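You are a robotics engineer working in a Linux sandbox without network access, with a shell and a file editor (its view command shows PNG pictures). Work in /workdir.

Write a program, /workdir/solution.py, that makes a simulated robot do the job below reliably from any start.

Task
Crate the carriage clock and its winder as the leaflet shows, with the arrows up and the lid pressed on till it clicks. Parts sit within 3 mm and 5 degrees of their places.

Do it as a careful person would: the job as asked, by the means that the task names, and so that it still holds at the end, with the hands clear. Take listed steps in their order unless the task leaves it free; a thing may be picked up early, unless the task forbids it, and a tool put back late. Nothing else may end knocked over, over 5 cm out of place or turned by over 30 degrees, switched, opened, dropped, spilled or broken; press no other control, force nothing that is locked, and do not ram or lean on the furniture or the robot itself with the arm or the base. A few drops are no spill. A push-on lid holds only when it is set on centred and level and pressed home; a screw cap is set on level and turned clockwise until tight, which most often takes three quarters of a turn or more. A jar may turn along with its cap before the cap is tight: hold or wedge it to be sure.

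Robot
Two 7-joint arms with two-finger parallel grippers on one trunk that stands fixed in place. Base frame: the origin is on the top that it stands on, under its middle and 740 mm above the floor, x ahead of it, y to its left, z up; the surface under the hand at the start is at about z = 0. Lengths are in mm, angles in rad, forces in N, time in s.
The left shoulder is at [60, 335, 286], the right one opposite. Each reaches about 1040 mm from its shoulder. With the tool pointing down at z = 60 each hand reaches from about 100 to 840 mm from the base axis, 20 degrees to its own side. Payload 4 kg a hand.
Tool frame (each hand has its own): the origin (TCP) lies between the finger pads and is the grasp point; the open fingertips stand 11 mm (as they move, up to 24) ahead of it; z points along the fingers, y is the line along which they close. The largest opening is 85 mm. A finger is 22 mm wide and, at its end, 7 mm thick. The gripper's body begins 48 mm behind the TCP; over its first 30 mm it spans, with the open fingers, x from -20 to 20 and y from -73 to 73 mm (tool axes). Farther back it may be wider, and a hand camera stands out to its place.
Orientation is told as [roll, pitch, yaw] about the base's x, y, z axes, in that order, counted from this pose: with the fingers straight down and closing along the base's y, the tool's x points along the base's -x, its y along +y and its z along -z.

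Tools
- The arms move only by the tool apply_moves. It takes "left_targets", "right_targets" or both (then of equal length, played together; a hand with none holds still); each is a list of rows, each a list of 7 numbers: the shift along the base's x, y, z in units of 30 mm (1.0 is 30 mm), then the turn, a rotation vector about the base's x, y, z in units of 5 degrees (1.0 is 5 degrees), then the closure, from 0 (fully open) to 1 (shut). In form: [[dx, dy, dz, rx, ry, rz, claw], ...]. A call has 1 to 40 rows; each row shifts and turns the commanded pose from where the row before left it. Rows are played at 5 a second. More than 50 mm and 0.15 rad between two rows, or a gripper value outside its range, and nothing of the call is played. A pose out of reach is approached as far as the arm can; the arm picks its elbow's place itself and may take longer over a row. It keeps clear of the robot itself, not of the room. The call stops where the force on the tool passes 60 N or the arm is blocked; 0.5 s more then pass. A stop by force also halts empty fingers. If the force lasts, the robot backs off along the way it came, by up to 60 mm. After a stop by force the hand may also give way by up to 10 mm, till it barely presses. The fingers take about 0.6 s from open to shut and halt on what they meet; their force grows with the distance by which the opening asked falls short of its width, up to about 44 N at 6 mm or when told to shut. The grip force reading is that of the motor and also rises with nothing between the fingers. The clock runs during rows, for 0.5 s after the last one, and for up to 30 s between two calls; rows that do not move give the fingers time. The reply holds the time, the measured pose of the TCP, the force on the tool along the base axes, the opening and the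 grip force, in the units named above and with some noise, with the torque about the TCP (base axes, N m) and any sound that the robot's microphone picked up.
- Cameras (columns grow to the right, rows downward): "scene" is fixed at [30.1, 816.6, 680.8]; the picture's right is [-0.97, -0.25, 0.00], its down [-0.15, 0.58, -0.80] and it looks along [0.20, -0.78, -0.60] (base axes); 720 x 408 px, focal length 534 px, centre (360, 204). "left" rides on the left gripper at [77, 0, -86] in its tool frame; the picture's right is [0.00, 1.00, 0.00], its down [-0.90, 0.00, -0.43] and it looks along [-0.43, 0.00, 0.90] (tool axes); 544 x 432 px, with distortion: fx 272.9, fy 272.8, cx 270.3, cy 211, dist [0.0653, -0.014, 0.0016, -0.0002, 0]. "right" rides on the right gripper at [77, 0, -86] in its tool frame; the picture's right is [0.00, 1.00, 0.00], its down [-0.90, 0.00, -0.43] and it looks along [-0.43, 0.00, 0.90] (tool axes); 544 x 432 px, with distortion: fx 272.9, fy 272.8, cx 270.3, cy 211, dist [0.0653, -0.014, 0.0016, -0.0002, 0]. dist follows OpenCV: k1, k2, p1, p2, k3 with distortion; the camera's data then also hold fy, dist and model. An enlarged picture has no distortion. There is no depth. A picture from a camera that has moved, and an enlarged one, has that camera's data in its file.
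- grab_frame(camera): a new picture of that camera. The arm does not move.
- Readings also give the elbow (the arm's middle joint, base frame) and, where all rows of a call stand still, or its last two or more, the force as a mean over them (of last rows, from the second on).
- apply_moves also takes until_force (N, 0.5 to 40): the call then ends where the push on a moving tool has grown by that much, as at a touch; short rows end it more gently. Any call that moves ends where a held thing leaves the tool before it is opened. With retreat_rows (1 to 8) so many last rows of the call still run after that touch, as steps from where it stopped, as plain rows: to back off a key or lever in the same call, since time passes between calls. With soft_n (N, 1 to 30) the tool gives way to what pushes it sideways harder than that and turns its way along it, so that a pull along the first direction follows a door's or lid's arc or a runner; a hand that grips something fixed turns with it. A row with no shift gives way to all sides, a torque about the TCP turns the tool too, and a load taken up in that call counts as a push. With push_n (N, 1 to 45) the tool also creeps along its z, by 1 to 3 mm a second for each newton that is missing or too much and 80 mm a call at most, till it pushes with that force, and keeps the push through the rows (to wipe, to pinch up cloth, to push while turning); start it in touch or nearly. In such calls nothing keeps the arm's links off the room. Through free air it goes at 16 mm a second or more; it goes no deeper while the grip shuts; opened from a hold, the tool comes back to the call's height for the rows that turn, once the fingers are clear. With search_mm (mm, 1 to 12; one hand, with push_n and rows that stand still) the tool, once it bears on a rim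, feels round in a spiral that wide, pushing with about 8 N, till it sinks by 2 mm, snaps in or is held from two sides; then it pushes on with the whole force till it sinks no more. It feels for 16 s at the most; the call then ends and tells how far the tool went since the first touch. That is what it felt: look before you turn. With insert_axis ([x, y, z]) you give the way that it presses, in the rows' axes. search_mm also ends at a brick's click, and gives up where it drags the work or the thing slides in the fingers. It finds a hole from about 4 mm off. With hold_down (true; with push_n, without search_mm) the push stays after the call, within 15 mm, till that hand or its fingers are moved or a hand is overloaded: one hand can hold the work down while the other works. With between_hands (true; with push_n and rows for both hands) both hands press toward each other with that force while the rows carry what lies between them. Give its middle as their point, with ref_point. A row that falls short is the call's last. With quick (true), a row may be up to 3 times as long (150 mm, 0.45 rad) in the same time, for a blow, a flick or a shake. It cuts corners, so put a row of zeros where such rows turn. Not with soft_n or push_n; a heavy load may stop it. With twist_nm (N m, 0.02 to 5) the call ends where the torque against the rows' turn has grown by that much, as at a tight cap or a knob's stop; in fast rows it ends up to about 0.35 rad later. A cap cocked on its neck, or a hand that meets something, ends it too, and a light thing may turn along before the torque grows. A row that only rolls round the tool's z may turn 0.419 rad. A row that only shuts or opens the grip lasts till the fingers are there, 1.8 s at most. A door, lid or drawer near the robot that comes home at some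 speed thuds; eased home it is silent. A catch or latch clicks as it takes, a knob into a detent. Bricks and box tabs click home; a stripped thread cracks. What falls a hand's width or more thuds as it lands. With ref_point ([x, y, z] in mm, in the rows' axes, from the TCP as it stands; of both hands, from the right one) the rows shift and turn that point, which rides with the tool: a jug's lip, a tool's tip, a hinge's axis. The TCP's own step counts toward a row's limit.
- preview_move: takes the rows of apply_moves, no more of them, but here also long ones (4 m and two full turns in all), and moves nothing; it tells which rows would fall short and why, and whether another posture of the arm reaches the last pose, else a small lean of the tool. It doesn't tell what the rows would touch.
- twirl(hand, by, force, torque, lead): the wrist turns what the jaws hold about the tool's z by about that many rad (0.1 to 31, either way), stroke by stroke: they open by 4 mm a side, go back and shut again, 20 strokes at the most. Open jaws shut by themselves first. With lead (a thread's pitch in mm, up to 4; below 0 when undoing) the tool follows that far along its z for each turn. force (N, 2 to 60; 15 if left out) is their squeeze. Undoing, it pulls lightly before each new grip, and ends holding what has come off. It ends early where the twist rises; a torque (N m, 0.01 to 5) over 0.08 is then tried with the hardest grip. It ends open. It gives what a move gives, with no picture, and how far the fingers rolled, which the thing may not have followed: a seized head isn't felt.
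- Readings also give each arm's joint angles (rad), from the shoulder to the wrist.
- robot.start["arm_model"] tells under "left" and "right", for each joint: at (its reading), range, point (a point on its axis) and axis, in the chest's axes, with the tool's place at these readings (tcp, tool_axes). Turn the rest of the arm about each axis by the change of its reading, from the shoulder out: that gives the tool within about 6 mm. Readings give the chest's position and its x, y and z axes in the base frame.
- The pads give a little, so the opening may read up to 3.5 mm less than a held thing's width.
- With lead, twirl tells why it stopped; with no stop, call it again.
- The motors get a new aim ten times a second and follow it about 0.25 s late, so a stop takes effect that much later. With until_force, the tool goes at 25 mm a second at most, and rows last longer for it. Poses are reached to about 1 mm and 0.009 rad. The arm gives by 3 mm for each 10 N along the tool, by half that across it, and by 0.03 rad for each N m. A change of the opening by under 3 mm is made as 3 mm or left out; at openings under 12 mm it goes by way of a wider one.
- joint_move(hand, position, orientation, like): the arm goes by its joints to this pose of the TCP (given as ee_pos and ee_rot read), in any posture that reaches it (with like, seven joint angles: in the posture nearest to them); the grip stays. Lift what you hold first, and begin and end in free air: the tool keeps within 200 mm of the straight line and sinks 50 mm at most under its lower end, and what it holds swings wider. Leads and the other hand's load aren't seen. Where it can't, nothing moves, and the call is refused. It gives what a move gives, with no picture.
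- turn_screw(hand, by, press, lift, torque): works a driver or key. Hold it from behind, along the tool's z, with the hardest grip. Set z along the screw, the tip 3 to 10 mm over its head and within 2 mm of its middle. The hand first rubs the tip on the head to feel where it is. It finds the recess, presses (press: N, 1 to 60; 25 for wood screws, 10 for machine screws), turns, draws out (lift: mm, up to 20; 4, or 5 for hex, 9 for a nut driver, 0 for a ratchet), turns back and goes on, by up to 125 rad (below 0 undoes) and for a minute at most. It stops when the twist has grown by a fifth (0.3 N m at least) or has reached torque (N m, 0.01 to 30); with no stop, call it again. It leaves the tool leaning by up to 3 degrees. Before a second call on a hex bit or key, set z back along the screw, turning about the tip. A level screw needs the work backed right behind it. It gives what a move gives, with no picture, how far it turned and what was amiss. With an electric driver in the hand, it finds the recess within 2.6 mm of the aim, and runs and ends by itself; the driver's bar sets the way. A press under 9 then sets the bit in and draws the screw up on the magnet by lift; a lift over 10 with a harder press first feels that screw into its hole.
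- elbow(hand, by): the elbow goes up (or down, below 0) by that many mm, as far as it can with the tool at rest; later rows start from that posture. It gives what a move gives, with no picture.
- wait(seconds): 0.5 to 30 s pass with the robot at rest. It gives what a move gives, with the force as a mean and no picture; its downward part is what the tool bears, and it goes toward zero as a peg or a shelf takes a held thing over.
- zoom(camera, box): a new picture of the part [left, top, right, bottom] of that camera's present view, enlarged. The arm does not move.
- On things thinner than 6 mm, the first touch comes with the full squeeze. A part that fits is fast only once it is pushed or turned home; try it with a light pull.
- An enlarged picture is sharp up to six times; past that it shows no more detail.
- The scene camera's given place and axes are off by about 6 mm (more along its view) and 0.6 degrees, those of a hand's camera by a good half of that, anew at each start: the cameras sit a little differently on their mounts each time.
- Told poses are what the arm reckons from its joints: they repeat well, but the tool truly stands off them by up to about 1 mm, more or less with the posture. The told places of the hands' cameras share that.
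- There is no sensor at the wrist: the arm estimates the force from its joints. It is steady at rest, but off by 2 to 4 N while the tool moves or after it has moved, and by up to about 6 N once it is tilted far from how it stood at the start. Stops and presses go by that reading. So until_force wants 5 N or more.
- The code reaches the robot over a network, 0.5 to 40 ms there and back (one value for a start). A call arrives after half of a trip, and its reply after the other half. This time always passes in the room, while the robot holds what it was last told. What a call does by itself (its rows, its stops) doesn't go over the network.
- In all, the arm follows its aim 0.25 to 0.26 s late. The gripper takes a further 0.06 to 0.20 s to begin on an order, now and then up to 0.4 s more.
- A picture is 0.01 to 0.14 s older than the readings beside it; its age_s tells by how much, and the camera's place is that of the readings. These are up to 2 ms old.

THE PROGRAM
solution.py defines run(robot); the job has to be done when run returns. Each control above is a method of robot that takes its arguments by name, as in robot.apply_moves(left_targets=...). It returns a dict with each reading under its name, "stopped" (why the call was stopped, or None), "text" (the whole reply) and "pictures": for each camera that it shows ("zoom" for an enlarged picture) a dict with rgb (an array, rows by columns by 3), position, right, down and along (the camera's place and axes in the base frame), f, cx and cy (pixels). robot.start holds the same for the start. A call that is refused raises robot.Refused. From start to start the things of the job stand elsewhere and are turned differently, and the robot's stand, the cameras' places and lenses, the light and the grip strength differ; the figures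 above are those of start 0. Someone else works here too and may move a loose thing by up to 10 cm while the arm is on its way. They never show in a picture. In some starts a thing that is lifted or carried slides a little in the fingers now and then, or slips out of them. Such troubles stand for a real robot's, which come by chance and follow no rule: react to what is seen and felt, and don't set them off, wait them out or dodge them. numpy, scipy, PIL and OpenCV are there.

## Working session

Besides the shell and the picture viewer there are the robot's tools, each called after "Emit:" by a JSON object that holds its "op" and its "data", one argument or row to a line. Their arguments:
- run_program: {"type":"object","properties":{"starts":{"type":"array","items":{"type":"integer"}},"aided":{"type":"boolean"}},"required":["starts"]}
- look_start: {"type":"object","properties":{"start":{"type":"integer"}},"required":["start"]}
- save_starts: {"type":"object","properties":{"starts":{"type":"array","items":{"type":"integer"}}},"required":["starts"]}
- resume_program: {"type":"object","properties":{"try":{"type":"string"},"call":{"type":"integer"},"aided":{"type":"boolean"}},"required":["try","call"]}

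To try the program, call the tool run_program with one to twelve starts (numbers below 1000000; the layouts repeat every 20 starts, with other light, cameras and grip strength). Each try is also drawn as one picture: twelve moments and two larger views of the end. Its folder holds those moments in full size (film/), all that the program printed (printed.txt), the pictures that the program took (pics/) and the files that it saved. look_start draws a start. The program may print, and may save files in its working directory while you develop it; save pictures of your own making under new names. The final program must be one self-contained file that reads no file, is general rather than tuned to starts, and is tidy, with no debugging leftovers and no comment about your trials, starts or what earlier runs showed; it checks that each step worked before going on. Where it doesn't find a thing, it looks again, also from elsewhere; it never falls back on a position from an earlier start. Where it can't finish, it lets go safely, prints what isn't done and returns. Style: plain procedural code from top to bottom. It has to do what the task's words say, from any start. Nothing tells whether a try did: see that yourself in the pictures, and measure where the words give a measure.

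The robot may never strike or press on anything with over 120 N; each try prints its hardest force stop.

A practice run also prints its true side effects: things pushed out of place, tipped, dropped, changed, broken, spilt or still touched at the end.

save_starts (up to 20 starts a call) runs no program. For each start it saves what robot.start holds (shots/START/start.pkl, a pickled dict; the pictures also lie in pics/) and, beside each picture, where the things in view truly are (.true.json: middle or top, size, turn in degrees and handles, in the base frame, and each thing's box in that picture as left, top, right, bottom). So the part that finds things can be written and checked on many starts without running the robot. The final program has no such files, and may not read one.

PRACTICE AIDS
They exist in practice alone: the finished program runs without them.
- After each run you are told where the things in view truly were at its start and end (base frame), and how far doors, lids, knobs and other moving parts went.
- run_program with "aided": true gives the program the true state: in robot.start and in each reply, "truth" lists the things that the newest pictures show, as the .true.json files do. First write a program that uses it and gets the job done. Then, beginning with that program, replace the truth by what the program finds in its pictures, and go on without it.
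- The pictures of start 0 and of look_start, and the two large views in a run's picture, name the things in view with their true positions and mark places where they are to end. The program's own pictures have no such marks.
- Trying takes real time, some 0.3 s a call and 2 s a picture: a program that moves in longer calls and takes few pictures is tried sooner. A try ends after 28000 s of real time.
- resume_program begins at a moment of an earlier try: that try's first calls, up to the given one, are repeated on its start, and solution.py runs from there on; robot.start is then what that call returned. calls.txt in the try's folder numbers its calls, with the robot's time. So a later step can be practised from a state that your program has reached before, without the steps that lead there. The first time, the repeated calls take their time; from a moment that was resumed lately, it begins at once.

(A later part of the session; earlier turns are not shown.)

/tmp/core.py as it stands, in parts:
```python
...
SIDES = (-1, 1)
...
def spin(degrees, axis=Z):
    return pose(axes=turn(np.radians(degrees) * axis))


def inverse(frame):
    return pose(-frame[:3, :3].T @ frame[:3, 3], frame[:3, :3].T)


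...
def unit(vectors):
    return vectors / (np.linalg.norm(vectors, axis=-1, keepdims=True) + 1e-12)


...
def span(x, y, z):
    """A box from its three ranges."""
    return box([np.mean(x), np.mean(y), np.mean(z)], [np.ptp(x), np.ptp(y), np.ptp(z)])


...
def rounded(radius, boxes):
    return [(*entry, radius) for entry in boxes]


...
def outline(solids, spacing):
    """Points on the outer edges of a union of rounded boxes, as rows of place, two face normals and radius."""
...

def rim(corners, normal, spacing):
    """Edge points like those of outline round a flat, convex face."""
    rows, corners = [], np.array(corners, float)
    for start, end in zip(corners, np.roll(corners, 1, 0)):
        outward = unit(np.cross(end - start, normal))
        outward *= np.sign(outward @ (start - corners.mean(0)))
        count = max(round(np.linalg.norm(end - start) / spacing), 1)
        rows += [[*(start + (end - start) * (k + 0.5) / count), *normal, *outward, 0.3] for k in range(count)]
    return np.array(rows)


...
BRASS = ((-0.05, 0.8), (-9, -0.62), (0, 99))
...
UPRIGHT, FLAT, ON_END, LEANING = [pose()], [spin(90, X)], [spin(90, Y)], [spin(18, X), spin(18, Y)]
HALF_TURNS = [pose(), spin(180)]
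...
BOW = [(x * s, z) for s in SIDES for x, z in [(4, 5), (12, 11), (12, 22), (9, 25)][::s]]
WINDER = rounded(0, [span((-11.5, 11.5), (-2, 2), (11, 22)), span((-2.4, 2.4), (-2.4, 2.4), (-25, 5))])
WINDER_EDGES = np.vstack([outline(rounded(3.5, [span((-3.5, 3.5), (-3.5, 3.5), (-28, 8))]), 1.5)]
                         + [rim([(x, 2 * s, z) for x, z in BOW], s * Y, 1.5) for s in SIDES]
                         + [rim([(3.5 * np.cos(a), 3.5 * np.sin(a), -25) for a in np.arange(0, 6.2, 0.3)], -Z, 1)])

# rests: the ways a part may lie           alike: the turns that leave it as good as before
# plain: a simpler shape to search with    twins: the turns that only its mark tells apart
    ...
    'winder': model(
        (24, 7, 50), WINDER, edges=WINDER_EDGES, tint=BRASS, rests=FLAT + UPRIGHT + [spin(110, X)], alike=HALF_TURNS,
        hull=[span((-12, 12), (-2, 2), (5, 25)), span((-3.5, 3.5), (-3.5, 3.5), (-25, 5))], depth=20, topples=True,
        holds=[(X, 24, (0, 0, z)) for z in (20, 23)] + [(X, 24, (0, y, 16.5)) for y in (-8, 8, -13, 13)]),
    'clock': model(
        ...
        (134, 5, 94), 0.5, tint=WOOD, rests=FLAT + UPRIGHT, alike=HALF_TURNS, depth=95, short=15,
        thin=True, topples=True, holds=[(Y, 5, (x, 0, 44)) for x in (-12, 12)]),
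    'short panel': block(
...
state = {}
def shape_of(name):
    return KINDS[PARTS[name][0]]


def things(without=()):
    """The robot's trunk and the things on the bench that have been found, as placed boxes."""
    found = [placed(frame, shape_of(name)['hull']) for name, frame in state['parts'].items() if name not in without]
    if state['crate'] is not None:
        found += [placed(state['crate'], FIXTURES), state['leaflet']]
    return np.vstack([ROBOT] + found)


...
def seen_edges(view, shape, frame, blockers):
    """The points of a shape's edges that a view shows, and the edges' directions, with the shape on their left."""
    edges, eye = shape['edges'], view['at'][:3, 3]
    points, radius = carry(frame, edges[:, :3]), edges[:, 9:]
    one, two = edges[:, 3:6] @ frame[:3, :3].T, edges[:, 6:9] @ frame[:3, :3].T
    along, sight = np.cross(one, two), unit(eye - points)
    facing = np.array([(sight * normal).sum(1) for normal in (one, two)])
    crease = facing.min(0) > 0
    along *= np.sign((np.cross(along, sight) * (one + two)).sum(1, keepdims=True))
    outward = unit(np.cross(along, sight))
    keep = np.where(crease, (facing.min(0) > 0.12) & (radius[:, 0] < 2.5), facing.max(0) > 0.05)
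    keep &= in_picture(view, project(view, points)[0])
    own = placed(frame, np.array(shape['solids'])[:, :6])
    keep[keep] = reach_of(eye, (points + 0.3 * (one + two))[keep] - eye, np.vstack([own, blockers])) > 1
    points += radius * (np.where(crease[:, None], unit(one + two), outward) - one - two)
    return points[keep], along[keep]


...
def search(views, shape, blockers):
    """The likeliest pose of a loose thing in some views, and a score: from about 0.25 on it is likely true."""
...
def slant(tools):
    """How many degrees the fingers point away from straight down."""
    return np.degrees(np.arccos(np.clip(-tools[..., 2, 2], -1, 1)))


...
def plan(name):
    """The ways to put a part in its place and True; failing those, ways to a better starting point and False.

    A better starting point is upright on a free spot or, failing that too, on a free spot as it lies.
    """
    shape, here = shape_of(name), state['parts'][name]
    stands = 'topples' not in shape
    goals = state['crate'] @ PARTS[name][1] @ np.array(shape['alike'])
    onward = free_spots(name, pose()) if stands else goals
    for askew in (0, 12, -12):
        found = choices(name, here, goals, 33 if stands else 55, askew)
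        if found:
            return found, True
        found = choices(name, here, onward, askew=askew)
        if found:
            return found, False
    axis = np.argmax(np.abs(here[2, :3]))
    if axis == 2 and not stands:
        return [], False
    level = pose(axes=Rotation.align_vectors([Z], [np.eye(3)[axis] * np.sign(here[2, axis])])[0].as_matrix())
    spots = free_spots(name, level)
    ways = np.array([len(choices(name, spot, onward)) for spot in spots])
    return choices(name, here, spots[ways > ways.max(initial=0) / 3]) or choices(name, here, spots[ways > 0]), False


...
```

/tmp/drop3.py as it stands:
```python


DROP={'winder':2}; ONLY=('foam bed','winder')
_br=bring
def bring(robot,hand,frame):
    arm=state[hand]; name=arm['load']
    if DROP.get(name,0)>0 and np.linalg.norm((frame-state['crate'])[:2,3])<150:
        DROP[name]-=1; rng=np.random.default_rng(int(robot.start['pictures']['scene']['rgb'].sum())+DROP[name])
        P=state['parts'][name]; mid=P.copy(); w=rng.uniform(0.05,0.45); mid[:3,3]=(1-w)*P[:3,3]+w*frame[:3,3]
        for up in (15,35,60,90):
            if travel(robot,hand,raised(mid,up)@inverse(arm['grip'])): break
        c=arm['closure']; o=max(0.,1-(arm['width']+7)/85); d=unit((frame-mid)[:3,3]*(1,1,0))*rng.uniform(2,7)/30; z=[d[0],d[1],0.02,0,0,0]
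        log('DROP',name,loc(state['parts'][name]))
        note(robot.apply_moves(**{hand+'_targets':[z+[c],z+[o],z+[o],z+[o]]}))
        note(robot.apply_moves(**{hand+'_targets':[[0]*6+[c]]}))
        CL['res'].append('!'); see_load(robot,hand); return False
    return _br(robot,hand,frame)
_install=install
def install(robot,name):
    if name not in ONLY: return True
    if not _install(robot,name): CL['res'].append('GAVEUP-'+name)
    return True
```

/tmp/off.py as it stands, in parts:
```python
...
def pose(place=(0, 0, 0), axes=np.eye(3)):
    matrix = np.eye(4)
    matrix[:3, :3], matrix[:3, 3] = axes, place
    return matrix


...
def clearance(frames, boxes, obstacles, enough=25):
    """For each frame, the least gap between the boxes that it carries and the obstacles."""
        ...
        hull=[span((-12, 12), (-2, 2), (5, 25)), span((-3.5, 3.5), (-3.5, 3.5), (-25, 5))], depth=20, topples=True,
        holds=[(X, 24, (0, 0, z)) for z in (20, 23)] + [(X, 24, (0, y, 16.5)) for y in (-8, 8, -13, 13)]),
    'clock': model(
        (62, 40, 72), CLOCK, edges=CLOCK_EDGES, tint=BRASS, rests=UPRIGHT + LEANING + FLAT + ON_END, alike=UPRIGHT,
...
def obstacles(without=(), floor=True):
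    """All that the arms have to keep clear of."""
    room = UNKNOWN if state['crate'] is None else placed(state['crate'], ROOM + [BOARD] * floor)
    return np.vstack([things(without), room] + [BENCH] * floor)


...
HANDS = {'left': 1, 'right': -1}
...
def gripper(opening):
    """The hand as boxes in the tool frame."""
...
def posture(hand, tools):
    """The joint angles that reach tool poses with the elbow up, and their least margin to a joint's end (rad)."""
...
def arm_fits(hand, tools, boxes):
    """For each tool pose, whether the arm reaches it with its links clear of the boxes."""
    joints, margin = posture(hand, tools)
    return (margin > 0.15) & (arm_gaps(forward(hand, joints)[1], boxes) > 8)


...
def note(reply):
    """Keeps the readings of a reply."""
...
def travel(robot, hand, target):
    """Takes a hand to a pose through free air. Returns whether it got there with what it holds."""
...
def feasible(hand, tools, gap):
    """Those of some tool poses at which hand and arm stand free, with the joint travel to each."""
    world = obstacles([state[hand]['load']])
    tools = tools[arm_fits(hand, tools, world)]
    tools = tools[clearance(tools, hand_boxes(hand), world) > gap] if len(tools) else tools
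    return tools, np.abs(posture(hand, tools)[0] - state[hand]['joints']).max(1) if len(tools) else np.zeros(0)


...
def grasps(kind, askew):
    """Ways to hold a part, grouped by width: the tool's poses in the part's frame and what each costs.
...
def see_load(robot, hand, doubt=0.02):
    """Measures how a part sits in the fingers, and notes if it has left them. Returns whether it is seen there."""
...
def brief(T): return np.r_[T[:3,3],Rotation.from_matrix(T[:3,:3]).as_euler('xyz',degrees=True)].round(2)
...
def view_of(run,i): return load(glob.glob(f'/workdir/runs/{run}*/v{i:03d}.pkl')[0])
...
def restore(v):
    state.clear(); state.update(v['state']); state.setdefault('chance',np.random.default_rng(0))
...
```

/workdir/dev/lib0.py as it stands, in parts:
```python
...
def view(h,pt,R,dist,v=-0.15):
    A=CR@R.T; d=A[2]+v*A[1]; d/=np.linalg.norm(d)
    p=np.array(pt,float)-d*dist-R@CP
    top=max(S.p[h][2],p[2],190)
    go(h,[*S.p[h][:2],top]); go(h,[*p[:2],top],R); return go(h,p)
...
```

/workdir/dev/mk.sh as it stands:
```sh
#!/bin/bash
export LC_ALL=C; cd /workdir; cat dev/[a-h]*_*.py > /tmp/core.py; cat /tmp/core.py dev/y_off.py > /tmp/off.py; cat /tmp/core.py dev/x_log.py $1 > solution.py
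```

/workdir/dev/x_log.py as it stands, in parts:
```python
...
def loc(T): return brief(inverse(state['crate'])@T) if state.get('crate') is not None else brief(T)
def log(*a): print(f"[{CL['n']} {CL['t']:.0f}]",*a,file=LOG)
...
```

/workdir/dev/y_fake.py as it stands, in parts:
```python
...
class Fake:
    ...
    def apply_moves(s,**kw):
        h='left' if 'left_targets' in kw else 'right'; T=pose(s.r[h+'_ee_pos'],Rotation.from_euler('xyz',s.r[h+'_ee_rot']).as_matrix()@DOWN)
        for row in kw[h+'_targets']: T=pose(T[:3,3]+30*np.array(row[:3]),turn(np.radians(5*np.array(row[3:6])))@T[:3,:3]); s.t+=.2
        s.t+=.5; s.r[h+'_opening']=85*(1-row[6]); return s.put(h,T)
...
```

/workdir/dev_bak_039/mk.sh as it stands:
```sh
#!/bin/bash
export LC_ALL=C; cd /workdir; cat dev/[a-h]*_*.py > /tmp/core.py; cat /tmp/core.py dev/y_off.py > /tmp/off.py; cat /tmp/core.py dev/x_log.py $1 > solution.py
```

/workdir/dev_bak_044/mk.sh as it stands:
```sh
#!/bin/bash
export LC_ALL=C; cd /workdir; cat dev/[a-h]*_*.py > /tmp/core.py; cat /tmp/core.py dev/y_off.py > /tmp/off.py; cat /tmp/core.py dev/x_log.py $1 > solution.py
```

```bash
cd /workdir; python3 - <<'E'
p='dev/c_parts.py'; s=open(p).read()
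s=s.replace('''def rim(corners, normal, spacing):
    """Edge points like those of outline round a flat, convex face."""''','''def rim(corners, normal, spacing, bevel=0):
    """Edge points like those of outline round a flat, convex face; with a bevel, they show only from its front."""''')
s=s.replace('''        count = max(round(np.linalg.norm(end - start) / spacing), 1)
        rows += [[*(start + (end - start) * (k + 0.5) / count), *normal, *outward, 0.3] for k in range(count)]''','''        count, flank = max(round(np.linalg.norm(end - start) / spacing), 1), unit(outward + bevel * normal)
        rows += [[*(start + (end - start) * (k + 0.5) / count), *normal, *flank, 0.3] for k in range(count)]''')
s=s.replace('''# rests: the ways''','''# On the mat its flanks mirror the dark, so that it looks thinner.
WINDER_LYING = np.vstack([outline(rounded(2.8, [span((-2.8, 2.8), (-2.8, 2.8), (-27.3, 7.3))]), 1.5)]
                         + [rim([(0.97 * x, 2.4 * s, 0.97 * z + 0.45) for x, z in BOW], s * Y, 1.5, 3) for s in SIDES])

# rests: the ways''').replace('''-Z, 1)])

# On the mat''','''-Z, 1)])
# On the mat''')
s=s.replace('''        (24, 7, 50), WINDER, edges=WINDER_EDGES, tint=BRASS, rests=FLAT + UPRIGHT + [spin(110, X)], alike=HALF_TURNS,
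        hull=[span((-12, 12), (-2, 2), (5, 25)), span((-3.5, 3.5), (-3.5, 3.5), (-25, 5))], depth=20, topples=True,
''','''        (24, 7, 50), WINDER, edges=WINDER_EDGES, lying=WINDER_LYING, tint=BRASS, rests=FLAT + UPRIGHT + [spin(110, X)],
        hull=[span((-12, 12), (-2, 2), (5, 25)), span((-3.5, 3.5), (-3.5, 3.5), (-25, 5))], alike=HALF_TURNS, depth=20,
''')
s=s.replace("thin=True, topples=True,","thin=True,")
open(p,'w').write(s)
p='dev/g_plan.py'; s=open(p).read()
s=s.replace("stands = 'topples' not in shape","stands = 'thin' not in shape")
open(p,'w').write(s)
p='dev/e_edges.py'; s=open(p).read()
s=s.replace('''    edges, eye = shape['edges'], view['at'][:3, 3]
''','''    edges, eye = shape['lying' if 'lying' in shape and abs(frame[2, 2]) < 0.3 else 'edges'], view['at'][:3, 3]
''')
open(p,'w').write(s)
E
bash dev/mk.sh /tmp/drop3.py; awk 'length>120' /tmp/core.py; cat > /tmp/q.py <<'E'
exec(open('/tmp/off.py').read())
for run,ids in [('042_start160',(28,29)),('042_start160',(30,31)),('042_start165',(30,31)),('042_start165',(36,37)),('042_start172',(26,27)),('042_start172',(32,33))]:
    V=[view_of(run,i) for i in ids]; restore(V[-1])
    F,sc=search(V,shape_of('winder'),things(['winder'])); state['parts']['winder']=F
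    o,fin=plan('winder')
    print(run,round(sc,2),brief(inverse(state['crate'])@F),len(o),fin,*([o[0][0],slant(F@o[0][1]).round(),slant(o[0][4]@o[0][1]).round(),o[0][1][:3,3],brief(inverse(state['crate'])@o[0][4])] if o else []))
E
python3 /tmp/q.py
```

```text
042_start160 0.5 [-261.85  -48.9    19.51   93.96    3.86  135.77] 2 False right 6.0 0.0 [ 0.   22.62 16.5 ] [-280.   -100.     17.5    90.      0.    134.88]
042_start160 0.53 [-261.77  -48.73   19.44   93.51    4.47  135.19] 2 False right 6.0 0.0 [ 0.   22.62 16.5 ] [-280.   -100.     17.5    90.      0.    134.88]
042_start165 0.56 [-275.43  -44.01   18.99   92.85   -3.66  153.34] 2 False right 5.0 0.0 [ 0.   22.62 16.5 ] [-280.   -100.     17.5    90.      0.    134.96]
042_start165 0.18 [-241.62   23.21   18.11   90.89    3.16  150.76] 0 False
042_start172 0.58 [-298.17  -44.56   19.18   92.47    5.4   151.57] 12 False right 6.0 0.0 [ 0.   22.62 16.5 ] [-320.     -0.     17.5    90.      0.     89.77]
042_start172 0.39 [-381.16  -24.53   18.52   90.99    5.29 -150.97] 3 False left 5.0 0.0 [ 0.   22.62 16.5 ] [160.     0.    17.5   90.     0.    -0.23]
```

```bash
cd /workdir; cat > /tmp/q.py <<'E'
exec(open('/tmp/off.py').read())
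for run,ids in [('042_start160',(28,29)),('042_start172',(32,33))]:
    V=[view_of(run,i) for i in ids]; restore(V[-1])
    F,sc=search(V,shape_of('winder'),things(['winder'])); state['parts']['winder']=F
    (w,tools,costs),=grasps('winder',0)
    k=(slant(tools)<55)&(slant(F@tools)<58)
    world=obstacles(['winder'])
    for T in tools[k]:
        P=(F@T)[None]
        print(T[:3,3].round(1),slant(T).round(),slant(P).round(),'clear',clearance(P,gripper(w),world,5).round(1),[(posture(h,P)[1].round(2),arm_fits(h,P,world)) for h in HANDS])
E
python3 /tmp/q.py
```

```text
[ 0.  10.3 30.3] 45.0 [49.] clear [-25.1] [(array([0.9]), array([False])), (array([0.84]), array([False]))]
[ 0.  10.3 30.3] 45.0 [49.] clear [-18.9] [(array([0.06]), array([False])), (array([0.84]), array([False]))]
[ 0.  10.3 33.3] 45.0 [49.] clear [-22.2] [(array([0.89]), array([False])), (array([0.84]), array([False]))]
[ 0.  10.3 33.3] 45.0 [49.] clear [-21.9] [(array([0.06]), array([False])), (array([0.84]), array([False]))]
[ 0.   2.3 26.8] 45.0 [49.] clear [-27.6] [(array([0.92]), array([False])), (array([0.83]), array([False]))]
[ 0.   2.3 26.8] 45.0 [49.] clear [-17.4] [(array([0.06]), array([False])), (array([0.83]), array([False]))]
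[ 0.  18.3 26.8] 45.0 [49.] clear [-28.1] [(array([0.89]), array([False])), (array([0.84]), array([False]))]
[ 0.  18.3 26.8] 45.0 [49.] clear [-16.8] [(array([0.06]), array([False])), (array([0.84]), array([False]))]
[ 0.  -2.7 26.8] 45.0 [49.] clear [-28.4] [(array([0.93]), array([False])), (array([0.82]), array([False]))]
[ 0.  -2.7 26.8] 45.0 [49.] clear [-21.3] [(array([0.05]), array([False])), (array([0.82]), array([False]))]
[ 0.  23.3 26.8] 45.0 [49.] clear [-27.7] [(array([0.88]), array([False])), (array([0.85]), array([False]))]
[ 0.  23.3 26.8] 45.0 [49.] clear [-17.1] [(array([0.06]), array([False])), (array([0.85]), array([False]))]
[ 0.  10.3 30.3] 45.0 [46.] clear [-42.5] [(array([0.77]), array([ True])), (array([-0.25]), array([False]))]
[ 0.  10.3 30.3] 45.0 [46.] clear [-42.5] [(array([-0.08]), array([False])), (array([-0.25]), array([False]))]
[ 0.  10.3 33.3] 45.0 [46.] clear [-42.5] [(array([0.76]), array([ True])), (array([-0.25]), array([False]))]
[ 0.  10.3 33.3] 45.0 [46.] clear [-42.5] [(array([-0.08]), array([False])), (array([-0.25]), array([False]))]
[ 0.   2.3 26.8] 45.0 [46.] clear [-46.4] [(array([0.8]), array([ True])), (array([-0.25]), array([False]))]
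[ 0.   2.3 26.8] 45.0 [46.] clear [-46.4] [(array([-0.07]), array([False])), (array([-0.25]), array([False]))]
[ 0.  18.3 26.8] 45.0 [46.] clear [-34.5] [(array([0.77]), array([ True])), (array([-0.25]), array([False]))]
[ 0.  18.3 26.8] 45.0 [46.] clear [-34.5] [(array([-0.08]), array([False])), (array([-0.25]), array([False]))]
[ 0.  -2.7 26.8] 45.0 [46.] clear [-46.1] [(array([0.8]), array([False])), (array([-0.25]), array([False]))]
[ 0.  -2.7 26.8] 45.0 [46.] clear [-46.1] [(array([-0.07]), array([False])), (array([-0.25]), array([False]))]
[ 0.  23.3 26.8] 45.0 [46.] clear [-29.5] [(array([0.76]), array([ True])), (array([-0.25]), array([False]))]
[ 0.  23.3 26.8] 45.0 [46.] clear [-29.5] [(array([-0.08]), array([False])), (array([-0.25]), array([False]))]
```

Emit:
{"op": "run_program", "data": {
  "starts": [160,164,165,172,163,167],
  "aided": true
}}

```text
start 160: the program ran to its end; ended at 209 s after 150 calls; force stops 0; side effects: none; picture: runs/045_start160/film.png
truly, at the start (base frame, mm): foam bed middle [290.0, 240.0, 29.0], turned -90.0 degrees; carriage clock middle [430.0, 413.0, 50.0], turned 91.0 degrees; clock winder middle [200.0, 375.0, 43.0], turned -90.0 degrees; foam cap middle [152.0, 8.0, 26.0], turned 36.0 degrees; corner post middle [385.0, 200.0, 78.0], turned -90.0 degrees; corner post middle [385.0, 265.0, 78.0], turned -90.0 degrees; corner post middle [385.0, 330.0, 78.0], turned -90.0 degrees; corner post middle [385.0, 395.0, 78.0], turned -90.0 degrees; long panel middle [400.0, -180.0, 61.0], turned -90.0 degrees; short panel middle [400.0, -325.0, 61.0], turned -90.0 degrees; long panel middle [345.0, -180.0, 61.0], turned -90.0 degrees; short panel middle [345.0, -325.0, 61.0], turned -90.0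 degrees; crate lid middle [225.0, -333.0, 31.0], turned -139.0 degrees; crate base middle [285.0, 30.0, 37.0], turned -90.0 degrees; crate job board middle [285.0, 30.0, 15.0], turned -90.0 degrees; crate leaflet middle [561.0, 32.0, 133.0], turned -92.0 degrees
truly, at the end (base frame, mm): foam bed middle [285.0, 29.0, 69.0], turned -91.0 degrees; carriage clock middle [430.0, 413.0, 50.0], turned 91.0 degrees; clock winder middle [283.0, -17.0, 89.0], turned -90.0 degrees; foam cap middle [152.0, 8.0, 26.0], turned 36.0 degrees; corner post middle [385.0, 200.0, 78.0], turned -90.0 degrees; corner post middle [385.0, 265.0, 78.0], turned -90.0 degrees; corner post middle [385.0, 330.0, 78.0], turned -90.0 degrees; corner post middle [385.0, 395.0, 78.0], turned -90.0 degrees; long panel middle [400.0, -180.0, 61.0], turned -90.0 degrees; short panel middle [400.0, -325.0, 61.0], turned -90.0 degrees; long panel middle [345.0, -180.0, 61.0], turned -90.0 degrees; short panel middle [345.0, -325.0, 61.0], turned -90.0 degrees; crate lid middle [225.0, -333.0, 31.0], turned -139.0 degrees; orange t-shirt middle [271.0, -571.0, 32.0], its own corners (two of the hem, then the upper outer ends) [[186.0, -585.0, 2.0], [263.0, -567.0, 1.0], [319.0, -669.0, 1.0], [214.0, -497.0, 1.0]], the middle of its top edge [361.0, -599.0, 2.0], 20% lying open; towel middle [272.0, 686.0, 21.0], its own corners [[236.0, 659.0, 3.0], [322.0, 581.0, 3.0], [301.0, 842.0, 5.0], [138.0, 687.0, 4.0]], 30% lying open
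The clock is crated and the lid is on.
bed:p ! winder:l ! winder:l winder:p t 209 pics 45 cpu 12

start 164: the program ran to its end; ended at 195 s after 119 calls; force stops 0; side effects: none; picture: runs/045_start164/film.png
truly, at the start (base frame, mm): foam bed middle [340.0, 290.0, 29.0], turned -90.0 degrees; carriage clock middle [334.0, 393.0, 50.0], turned 157.0 degrees; foam cap middle [208.0, 203.0, 26.0], turned -97.0 degrees; corner post middle [435.0, 250.0, 78.0], turned -90.0 degrees; corner post middle [435.0, 315.0, 78.0], turned -90.0 degrees; corner post middle [435.0, 380.0, 78.0], turned -90.0 degrees; corner post middle [435.0, 445.0, 78.0], turned -90.0 degrees; long panel middle [450.0, -130.0, 61.0], turned -90.0 degrees; short panel middle [450.0, -275.0, 61.0], turned -90.0 degrees; long panel middle [395.0, -130.0, 61.0], turned -90.0 degrees; short panel middle [395.0, -275.0, 61.0], turned -90.0 degrees; crate lid middle [281.0, -294.0, 31.0], turned -86.0 degrees; crate base middle [335.0, 80.0, 37.0], turned -90.0 degrees; crate job board middle [335.0, 80.0, 15.0], turned -90.0 degrees; crate leaflet middle [608.0, 88.0, 133.0], turned -89.0 degrees
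truly, at the end (base frame, mm): foam bed middle [335.0, 80.0, 69.0], turned -90.0 degrees; carriage clock middle [334.0, 393.0, 50.0], turned 157.0 degrees; clock winder middle [272.0, 394.0, 17.0], turned -99.0 degrees; foam cap middle [208.0, 203.0, 26.0], turned -97.0 degrees; corner post middle [435.0, 250.0, 78.0], turned -90.0 degrees; corner post middle [435.0, 315.0, 78.0], turned -90.0 degrees; corner post middle [435.0, 380.0, 78.0], turned -90.0 degrees; corner post middle [435.0, 445.0, 78.0], turned -90.0 degrees; crate lid middle [281.0, -294.0, 31.0], turned -86.0 degrees; orange t-shirt middle [321.0, -520.0, 32.0], its own corners (two of the hem, then the upper outer ends) [[236.0, -535.0, 2.0], [313.0, -517.0, 1.0], [369.0, -619.0, 1.0], [264.0, -447.0, 1.0]], the middle of its top edge [411.0, -548.0, 2.0], 20% lying open; towel middle [322.0, 736.0, 21.0], its own corners [[286.0, 709.0, 3.0], [371.0, 631.0, 3.0], [350.0, 893.0, 5.0], [188.0, 737.0, 4.0]], 30% lying open
The clock is crated and the lid is on.
bed:p ! winder:l winder:s winder:s winder:s winder:s winder:s winder:s winder:s winder:s winder:s GAVEUP-winder t 195 pics 43 cpu 16

start 165: the program ran to its end; ended at 233 s after 160 calls; force stops 0; side effects: none; picture: runs/045_start165/film.png
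truly, at the start (base frame, mm): foam bed middle [273.0, 256.0, 29.0], turned 50.0 degrees; carriage clock middle [329.0, 538.0, 20.0], turned -13.0 degrees; clock winder middle [200.0, 375.0, 43.0], turned -90.0 degrees; corner post middle [385.0, 200.0, 78.0], turned -90.0 degrees; corner post middle [385.0, 265.0, 78.0], turned -90.0 degrees; corner post middle [385.0, 330.0, 78.0], turned -90.0 degrees; corner post middle [385.0, 395.0, 78.0], turned -90.0 degrees; long panel middle [400.0, -180.0, 61.0], turned -90.0 degrees; short panel middle [400.0, -325.0, 61.0], turned -90.0 degrees; long panel middle [345.0, -180.0, 61.0], turned -90.0 degrees; short panel middle [345.0, -325.0, 61.0], turned -90.0 degrees; crate lid middle [214.0, -331.0, 31.0], turned -64.0 degrees; crate base middle [285.0, 30.0, 37.0], turned -90.0 degrees; crate job board middle [285.0, 30.0, 15.0], turned -90.0 degrees; crate leaflet middle [556.0, 33.0, 133.0], turned -91.0 degrees
truly, at the end (base frame, mm): foam bed middle [285.0, 30.0, 69.0], turned -91.0 degrees; carriage clock middle [329.0, 538.0, 20.0], turned -13.0 degrees; clock winder middle [284.0, -17.0, 89.0], turned -90.0 degrees; corner post middle [385.0, 200.0, 78.0], turned -90.0 degrees; corner post middle [385.0, 265.0, 78.0], turned -90.0 degrees; corner post middle [385.0, 330.0, 78.0], turned -90.0 degrees; corner post middle [385.0, 395.0, 78.0], turned -90.0 degrees; long panel middle [400.0, -180.0, 61.0], turned -90.0 degrees; short panel middle [400.0, -325.0, 61.0], turned -90.0 degrees; long panel middle [345.0, -180.0, 61.0], turned -90.0 degrees; short panel middle [345.0, -325.0, 61.0], turned -90.0 degrees; crate lid middle [214.0, -331.0, 31.0], turned -64.0 degrees; orange t-shirt middle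 [271.0, -570.0, 32.0], its own corners (two of the hem, then the upper outer ends) [[186.0, -585.0, 2.0], [263.0, -567.0, 1.0], [319.0, -669.0, 1.0], [214.0, -497.0, 1.0]], the middle of its top edge [361.0, -598.0, 2.0], 20% lying open; towel middle [272.0, 686.0, 21.0], its own corners [[236.0, 659.0, 3.0], [321.0, 583.0, 3.0], [300.0, 843.0, 5.0], [138.0, 687.0, 4.0]], 29% lying open
The clock is crated and the lid is on.
bed:l bed:p ! winder:l ! winder:l winder:p t 233 pics 54 cpu 17

start 172: the program ran to its end; ended at 199 s after 134 calls; force stops 0; side effects: none; picture: runs/045_start172/film.png
truly, at the start (base frame, mm): foam bed middle [329.0, 155.0, 29.0], turned 150.0 degrees; carriage clock middle [389.0, 397.0, 50.0], turned 5.0 degrees; clock winder middle [250.0, 325.0, 43.0], turned -90.0 degrees; foam cap middle [184.0, 188.0, 26.0], turned 16.0 degrees; corner post middle [435.0, 150.0, 78.0], turned -90.0 degrees; corner post middle [435.0, 215.0, 78.0], turned -90.0 degrees; corner post middle [435.0, 280.0, 78.0], turned -90.0 degrees; corner post middle [435.0, 345.0, 78.0], turned -90.0 degrees; long panel middle [450.0, -230.0, 61.0], turned -90.0 degrees; short panel middle [450.0, -375.0, 61.0], turned -90.0 degrees; long panel middle [395.0, -230.0, 61.0], turned -90.0 degrees; short panel middle [395.0, -375.0, 61.0], turned -90.0 degrees; crate lid middle [268.0, -306.0, 31.0], turned -168.0 degrees; crate base middle [335.0, -20.0, 37.0], turned -90.0 degrees; crate leaflet middle [615.0, -20.0, 133.0], turned -90.0 degrees; crate job board middle [335.0, -20.0, 15.0], turned -90.0 degrees
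truly, at the end (base frame, mm): foam bed middle [334.0, -20.0, 69.0], turned -90.0 degrees; carriage clock middle [389.0, 397.0, 50.0], turned 5.0 degrees; clock winder middle [334.0, -67.0, 89.0], turned -90.0 degrees; foam cap middle [184.0, 188.0, 26.0], turned 16.0 degrees; corner post middle [435.0, 150.0, 78.0], turned -90.0 degrees; corner post middle [435.0, 215.0, 78.0], turned -90.0 degrees; corner post middle [435.0, 280.0, 78.0], turned -90.0 degrees; corner post middle [435.0, 345.0, 78.0], turned -90.0 degrees; long panel middle [450.0, -230.0, 61.0], turned -90.0 degrees; short panel middle [450.0, -375.0, 61.0], turned -90.0 degrees; long panel middle [395.0, -230.0, 61.0], turned -90.0 degrees; short panel middle [395.0, -375.0, 61.0], turned -90.0 degrees; crate lid middle [268.0, -306.0, 31.0], turned -168.0 degrees; orange t-shirt middle [321.0, -621.0, 32.0], its own corners (two of the hem, then the upper outer ends) [[236.0, -635.0, 2.0], [313.0, -617.0, 1.0], [369.0, -719.0, 1.0], [264.0, -547.0, 1.0]], the middle of its top edge [411.0, -649.0, 2.0], 20% lying open
The clock is crated and the lid is on.
bed:p ! winder:l ! winder:l winder:p t 199 pics 43 cpu 10

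start 163: the program ran to its end; ended at 205 s after 147 calls; force stops 0; side effects: none; picture: runs/045_start163/film.png
truly, at the start (base frame, mm): foam bed middle [340.0, 240.0, 29.0], turned -90.0 degrees; carriage clock middle [551.0, 387.0, 20.0], turned -100.0 degrees; clock winder middle [250.0, 375.0, 43.0], turned -90.0 degrees; foam cap middle [164.0, 136.0, 22.0], turned -169.0 degrees; corner post middle [435.0, 200.0, 78.0], turned -90.0 degrees; corner post middle [435.0, 265.0, 78.0], turned -90.0 degrees; corner post middle [435.0, 330.0, 78.0], turned -90.0 degrees; corner post middle [435.0, 395.0, 78.0], turned -90.0 degrees; long panel middle [450.0, -180.0, 61.0], turned -90.0 degrees; short panel middle [450.0, -325.0, 61.0], turned -90.0 degrees; long panel middle [395.0, -180.0, 61.0], turned -90.0 degrees; short panel middle [395.0, -325.0, 61.0], turned -90.0 degrees; crate lid middle [278.0, -278.0, 31.0], turned 165.0 degrees; crate leaflet middle [616.0, -52.0, 133.0], turned -90.0 degrees; crate base middle [335.0, 30.0, 37.0], turned -90.0 degrees; crate job board middle [335.0, 30.0, 15.0], turned -90.0 degrees
truly, at the end (base frame, mm): foam bed middle [335.0, 31.0, 69.0], turned -90.0 degrees; carriage clock middle [551.0, 387.0, 20.0], turned -100.0 degrees; clock winder middle [334.0, -16.0, 89.0], turned -90.0 degrees; foam cap middle [163.0, 136.0, 22.0], turned -169.0 degrees; corner post middle [435.0, 200.0, 78.0], turned -90.0 degrees; corner post middle [435.0, 265.0, 78.0], turned -90.0 degrees; corner post middle [435.0, 330.0, 78.0], turned -90.0 degrees; corner post middle [435.0, 395.0, 78.0], turned -90.0 degrees; long panel middle [450.0, -180.0, 61.0], turned -90.0 degrees; short panel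 middle [450.0, -325.0, 61.0], turned -90.0 degrees; long panel middle [395.0, -180.0, 61.0], turned -90.0 degrees; short panel middle [395.0, -325.0, 61.0], turned -90.0 degrees; crate lid middle [278.0, -278.0, 31.0], turned 165.0 degrees; orange t-shirt middle [321.0, -570.0, 32.0], its own corners (two of the hem, then the upper outer ends) [[236.0, -585.0, 2.0], [313.0, -567.0, 1.0], [369.0, -669.0, 1.0], [264.0, -497.0, 1.0]], the middle of its top edge [411.0, -598.0, 2.0], 20% lying open; towel middle [322.0, 686.0, 21.0], its own corners [[286.0, 659.0, 3.0], [371.0, 581.0, 3.0], [350.0, 843.0, 5.0], [188.0, 687.0, 4.0]], 30% lying open
The clock is crated and the lid is on.
bed:p ! winder:l ! winder:l winder:p t 205 pics 43 cpu 10

start 167: the program ran to its end; ended at 184 s after 143 calls; force stops 0; side effects: none; picture: runs/045_start167/film.png
truly, at the start (base frame, mm): foam bed middle [369.0, 201.0, 29.0], turned -77.0 degrees; carriage clock middle [311.0, 323.0, 50.0], turned -17.0 degrees; clock winder middle [250.0, 325.0, 43.0], turned -90.0 degrees; foam cap middle [172.0, 28.0, 23.0], turned -90.0 degrees; corner post middle [435.0, 150.0, 78.0], turned -90.0 degrees; corner post middle [435.0, 215.0, 78.0], turned -90.0 degrees; corner post middle [435.0, 280.0, 78.0], turned -90.0 degrees; corner post middle [435.0, 345.0, 78.0], turned -90.0 degrees; long panel middle [450.0, -230.0, 61.0], turned -90.0 degrees; short panel middle [450.0, -375.0, 61.0], turned -90.0 degrees; long panel middle [395.0, -230.0, 61.0], turned -90.0 degrees; short panel middle [395.0, -375.0, 61.0], turned -90.0 degrees; crate lid middle [239.0, -342.0, 31.0], turned 115.0 degrees; crate leaflet middle [611.0, -15.0, 133.0], turned -90.0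 degrees; crate base middle [335.0, -20.0, 37.0], turned -90.0 degrees; crate job board middle [335.0, -20.0, 15.0], turned -90.0 degrees
truly, at the end (base frame, mm): foam bed middle [335.0, -20.0, 69.0], turned -90.0 degrees; carriage clock middle [311.0, 323.0, 50.0], turned -17.0 degrees; clock winder middle [335.0, -67.0, 89.0], turned -90.0 degrees; foam cap middle [172.0, 28.0, 23.0], turned -90.0 degrees; corner post middle [435.0, 150.0, 78.0], turned -90.0 degrees; corner post middle [435.0, 215.0, 78.0], turned -90.0 degrees; corner post middle [435.0, 280.0, 78.0], turned -90.0 degrees; corner post middle [435.0, 345.0, 78.0], turned -90.0 degrees; long panel middle [450.0, -230.0, 61.0], turned -90.0 degrees; short panel middle [450.0, -375.0, 61.0], turned -90.0 degrees; long panel middle [395.0, -230.0, 61.0], turned -90.0 degrees; short panel middle [395.0, -375.0, 61.0], turned -90.0 degrees; crate lid middle [239.0, -342.0, 31.0], turned 115.0 degrees; orange t-shirt middle [321.0, -621.0, 32.0], its own corners (two of the hem, then the upper outer ends) [[236.0, -635.0, 2.0], [313.0, -617.0, 1.0], [369.0, -719.0, 1.0], [264.0, -547.0, 1.0]], the middle of its top edge [411.0, -649.0, 2.0], 20% lying open; towel middle [322.0, 636.0, 21.0], its own corners [[286.0, 609.0, 3.0], [372.0, 531.0, 3.0], [351.0, 792.0, 5.0], [188.0, 637.0, 4.0]], 30% lying open
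The clock is crated and the lid is on.
bed:p ! winder:l ! winder:l winder:p t 184 pics 44 cpu 10
```

```bash
cd /workdir; for r in 160 164 165 172 163 167; do echo == $r; dev/lg 045_start$r "DROP" 200 | grep "DROP\|plan" | head -5 | cut -c1-120; done; dev/lg 045_start164 "DROP" 10 | cut -c1-140
```

```text
== 160
[78 120] DROP winder [-188.03 -52.26 118.9 -0.49 -0.21 -0.36]
[86 128] plan winder n 97 final True right w 24 o 46.0 slant 1/0 goal [47 -0 89 0 0 0.] 
[106 157] DROP winder [-149.51 -42.02 104.6 1.02 0.56 -0.55]
[115 170] plan winder n 105 final True right w 24 o 46.0 slant 1/0 goal [47 -0 89 0 0 0.] 
== 164
[75 118] DROP winder [-321.95 -81.88 104.51 -0.04 0.04 0.38]
[86 131] plan winder n 0 final False 
[90 137] plan winder n 0 final False 
[94 144] plan winder n 0 final False 
[98 152] plan winder n 0 final False 
== 165
[94 152] DROP winder [-200.16 -53.29 116.93 -0.58 -5.87 0.26]
[102 168] plan winder n 89 final True right w 24 o 46.0 slant 0/0 goal [47 0 89 0 0 0.] 
[120 186] DROP winder [-165.97 -42.93 104.78 0.45 -0.47 -0.31]
[128 196] plan winder n 93 final True right w 24 o 46.0 slant 0/0 goal [47 0 89 0 0 0.] 
== 172
[70 121] DROP winder [-212.5 -55.53 115.65 -1.38 0.22 0.68]
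[78 136] plan winder n 116 final True right w 24 o 46.0 slant 0/0 goal [47 0 89 0 0 0.] 
[92 150] DROP winder [-180.28 -46.93 102.72 1.07 0.33 0.67]
[100 160] plan winder n 124 final True right w 24 o 46.0 slant 1/0 goal [47 0 89 0 0 0.] 
== 163
[75 117] DROP winder [-214.88 -57.25 115.67 -0.35 0.13 -0.12]
[83 126] plan winder n 96 final True right w 24 o 46.0 slant 0/0 goal [47 0 89 0 0 0.] 
[103 155] DROP winder [-145.75 -42.34 108.13 0.7 0.11 -0.1]
[112 167] plan winder n 132 final True right w 24 o 46.0 slant 0/0 goal [47 0 89 0 0 0.] 
== 167
[75 108] DROP winder [-251.02 -64.71 111.29 -0.05 -0.15 0.01]
[83 117] plan winder n 100 final True right w 24 o 46.0 slant 0/0 goal [47 0 89 0 0 0.] 
[101 135] DROP winder [-219.87 -59 102.06 0.24 -0.2 0.59]
[109 145] plan winder n 116 final True right w 24 o 46.0 slant 1/0 goal [47 0 89 0 0 0.] 
[75 118] DROP winder [-321.95 -81.88 104.51 -0.04 0.04 0.38]
[79 122] move_part winder ==> lost 
[83 126] refit #14 inspect v[24, 25] UNSEEN sup [0.08, 0.28, 0.29, 0.24] n 154 d [0 0.] [-311.8 -79.6 39 -0 -0 0.5] 
[83 126] inspect -> False 
[86 131] search (24, 7, 50) v[26, 27] 0.52 [-313.94 -62.58 19.08 91.91 -6.08 170.95] 
[86 131] inspect -> True 
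[86 131] plan winder n 0 final False 
[86 131] move_part winder ==> stuck 
[90 137] refit #18 inspect v[28, 29] sup [0.84, 0.8, 0.8, 0.81] n 169 d [1.1 0.1] [-314.1 -62.4 18 91.9 -6 171.1] 
[90 137] inspect -> True 
```

```bash
cd /workdir; python3 - <<'E'
p='dev/c_parts.py'; s=open(p).read()
s=s.replace('''        holds=[(X, 24, (0, 0, z)) for z in (20, 23)] + [(X, 24, (0, y, 16.5)) for y in (-8, 8, -13, 13)]),''','''        holds=[(X, 24, (0, 0, z)) for z in (20, 23)] + [(X, 24, (0, y, 16.5)) for y in (-8, 8, -13, 13)]
        + [(X, 7, (0, y, -14)) for y in (-8, 8)]),''')
open(p,'w').write(s)
E
cat > /tmp/drop4.py <<'E'


DROP={'winder':1}; ONLY=('foam bed','winder')
_br=bring
def bring(robot,hand,frame):
    arm=state[hand]; name=arm['load']
    if DROP.get(name,0)>0 and np.linalg.norm((frame-state['crate'])[:2,3])<150:
        DROP[name]-=1; rng=np.random.default_rng(int(robot.start['pictures']['scene']['rgb'].sum())+DROP[name])
        P=state['parts'][name]
        for k in range(40):
            mid=P.copy(); w=rng.uniform(0.05,0.6); mid[:3,3]=(1-w)*P[:3,3]+w*frame[:3,3]
            mid=pose(mid[:3,3])@spin(rng.uniform(-90,90))@pose(axes=mid[:3,:3])@spin(rng.choice([-20,20]),X)
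            T=feasible(hand,(mid@inverse(arm['grip']))[None],15)[0]
            if len(T) and travel(robot,hand,T[0]): break
        c=arm['closure']; o=max(0.,1-(arm['width']+7)/85); z=[0,0,0.02,0,0,0]
        log('DROP',name,loc(state['parts'][name]))
        note(robot.apply_moves(**{hand+'_targets':[z+[c],z+[o],z+[o],z+[o]]}))
        note(robot.apply_moves(**{hand+'_targets':[[0]*6+[c]]}))
        CL['res'].append('!'); see_load(robot,hand); return False
    return _br(robot,hand,frame)
_install=install
def install(robot,name):
    if name not in ONLY: return True
    if not _install(robot,name): CL['res'].append('GAVEUP-'+name)
    return True
E
bash dev/mk.sh /tmp/drop4.py; cat > /tmp/q.py <<'E'
exec(open('/tmp/off.py').read())
for run,ids in [('045_start164',(26,27)),('042_start160',(30,31)),('042_start165',(30,31)),('042_start172',(26,27)),('042_start172',(32,33))]:
    V=[view_of(run,i) for i in ids]; restore(V[-1])
    F,sc=search(V,shape_of('winder'),things(['winder'])); state['parts']['winder']=F
    o,fin=plan('winder')
    print(run,round(sc,2),brief(inverse(state['crate'])@F),len(o),fin,*([o[0][0],o[0][2],slant(F@o[0][1]).round(),slant(o[0][4]@o[0][1]).round(),o[0][1][:3,3],brief(inverse(state['crate'])@o[0][4])] if o else []))
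E
python3 /tmp/q.py
```

```text
045_start164 0.51 [-313.93  -62.57   19.16   92.     -6.28  170.97] 0 False
042_start160 0.53 [-261.77  -48.73   19.44   93.51    4.47  135.19] 3 False right 24 6.0 0.0 [ 0.   22.62 16.5 ] [-280.   -100.     17.5    90.      0.    134.88]
042_start165 0.56 [-275.43  -44.01   18.99   92.85   -3.66  153.34] 3 False right 24 5.0 0.0 [ 0.   22.62 16.5 ] [-280.   -100.     17.5    90.      0.    134.96]
042_start172 0.58 [-298.17  -44.56   19.18   92.47    5.4   151.57] 18 False right 24 6.0 0.0 [ 0.   22.62 16.5 ] [-320.     -0.     17.5    90.      0.     89.77]
042_start172 0.39 [-381.16  -24.53   18.52   90.99    5.29 -150.97] 3 False left 24 5.0 0.0 [ 0.   22.62 16.5 ] [160.     0.    17.5   90.     0.    -0.23]
```

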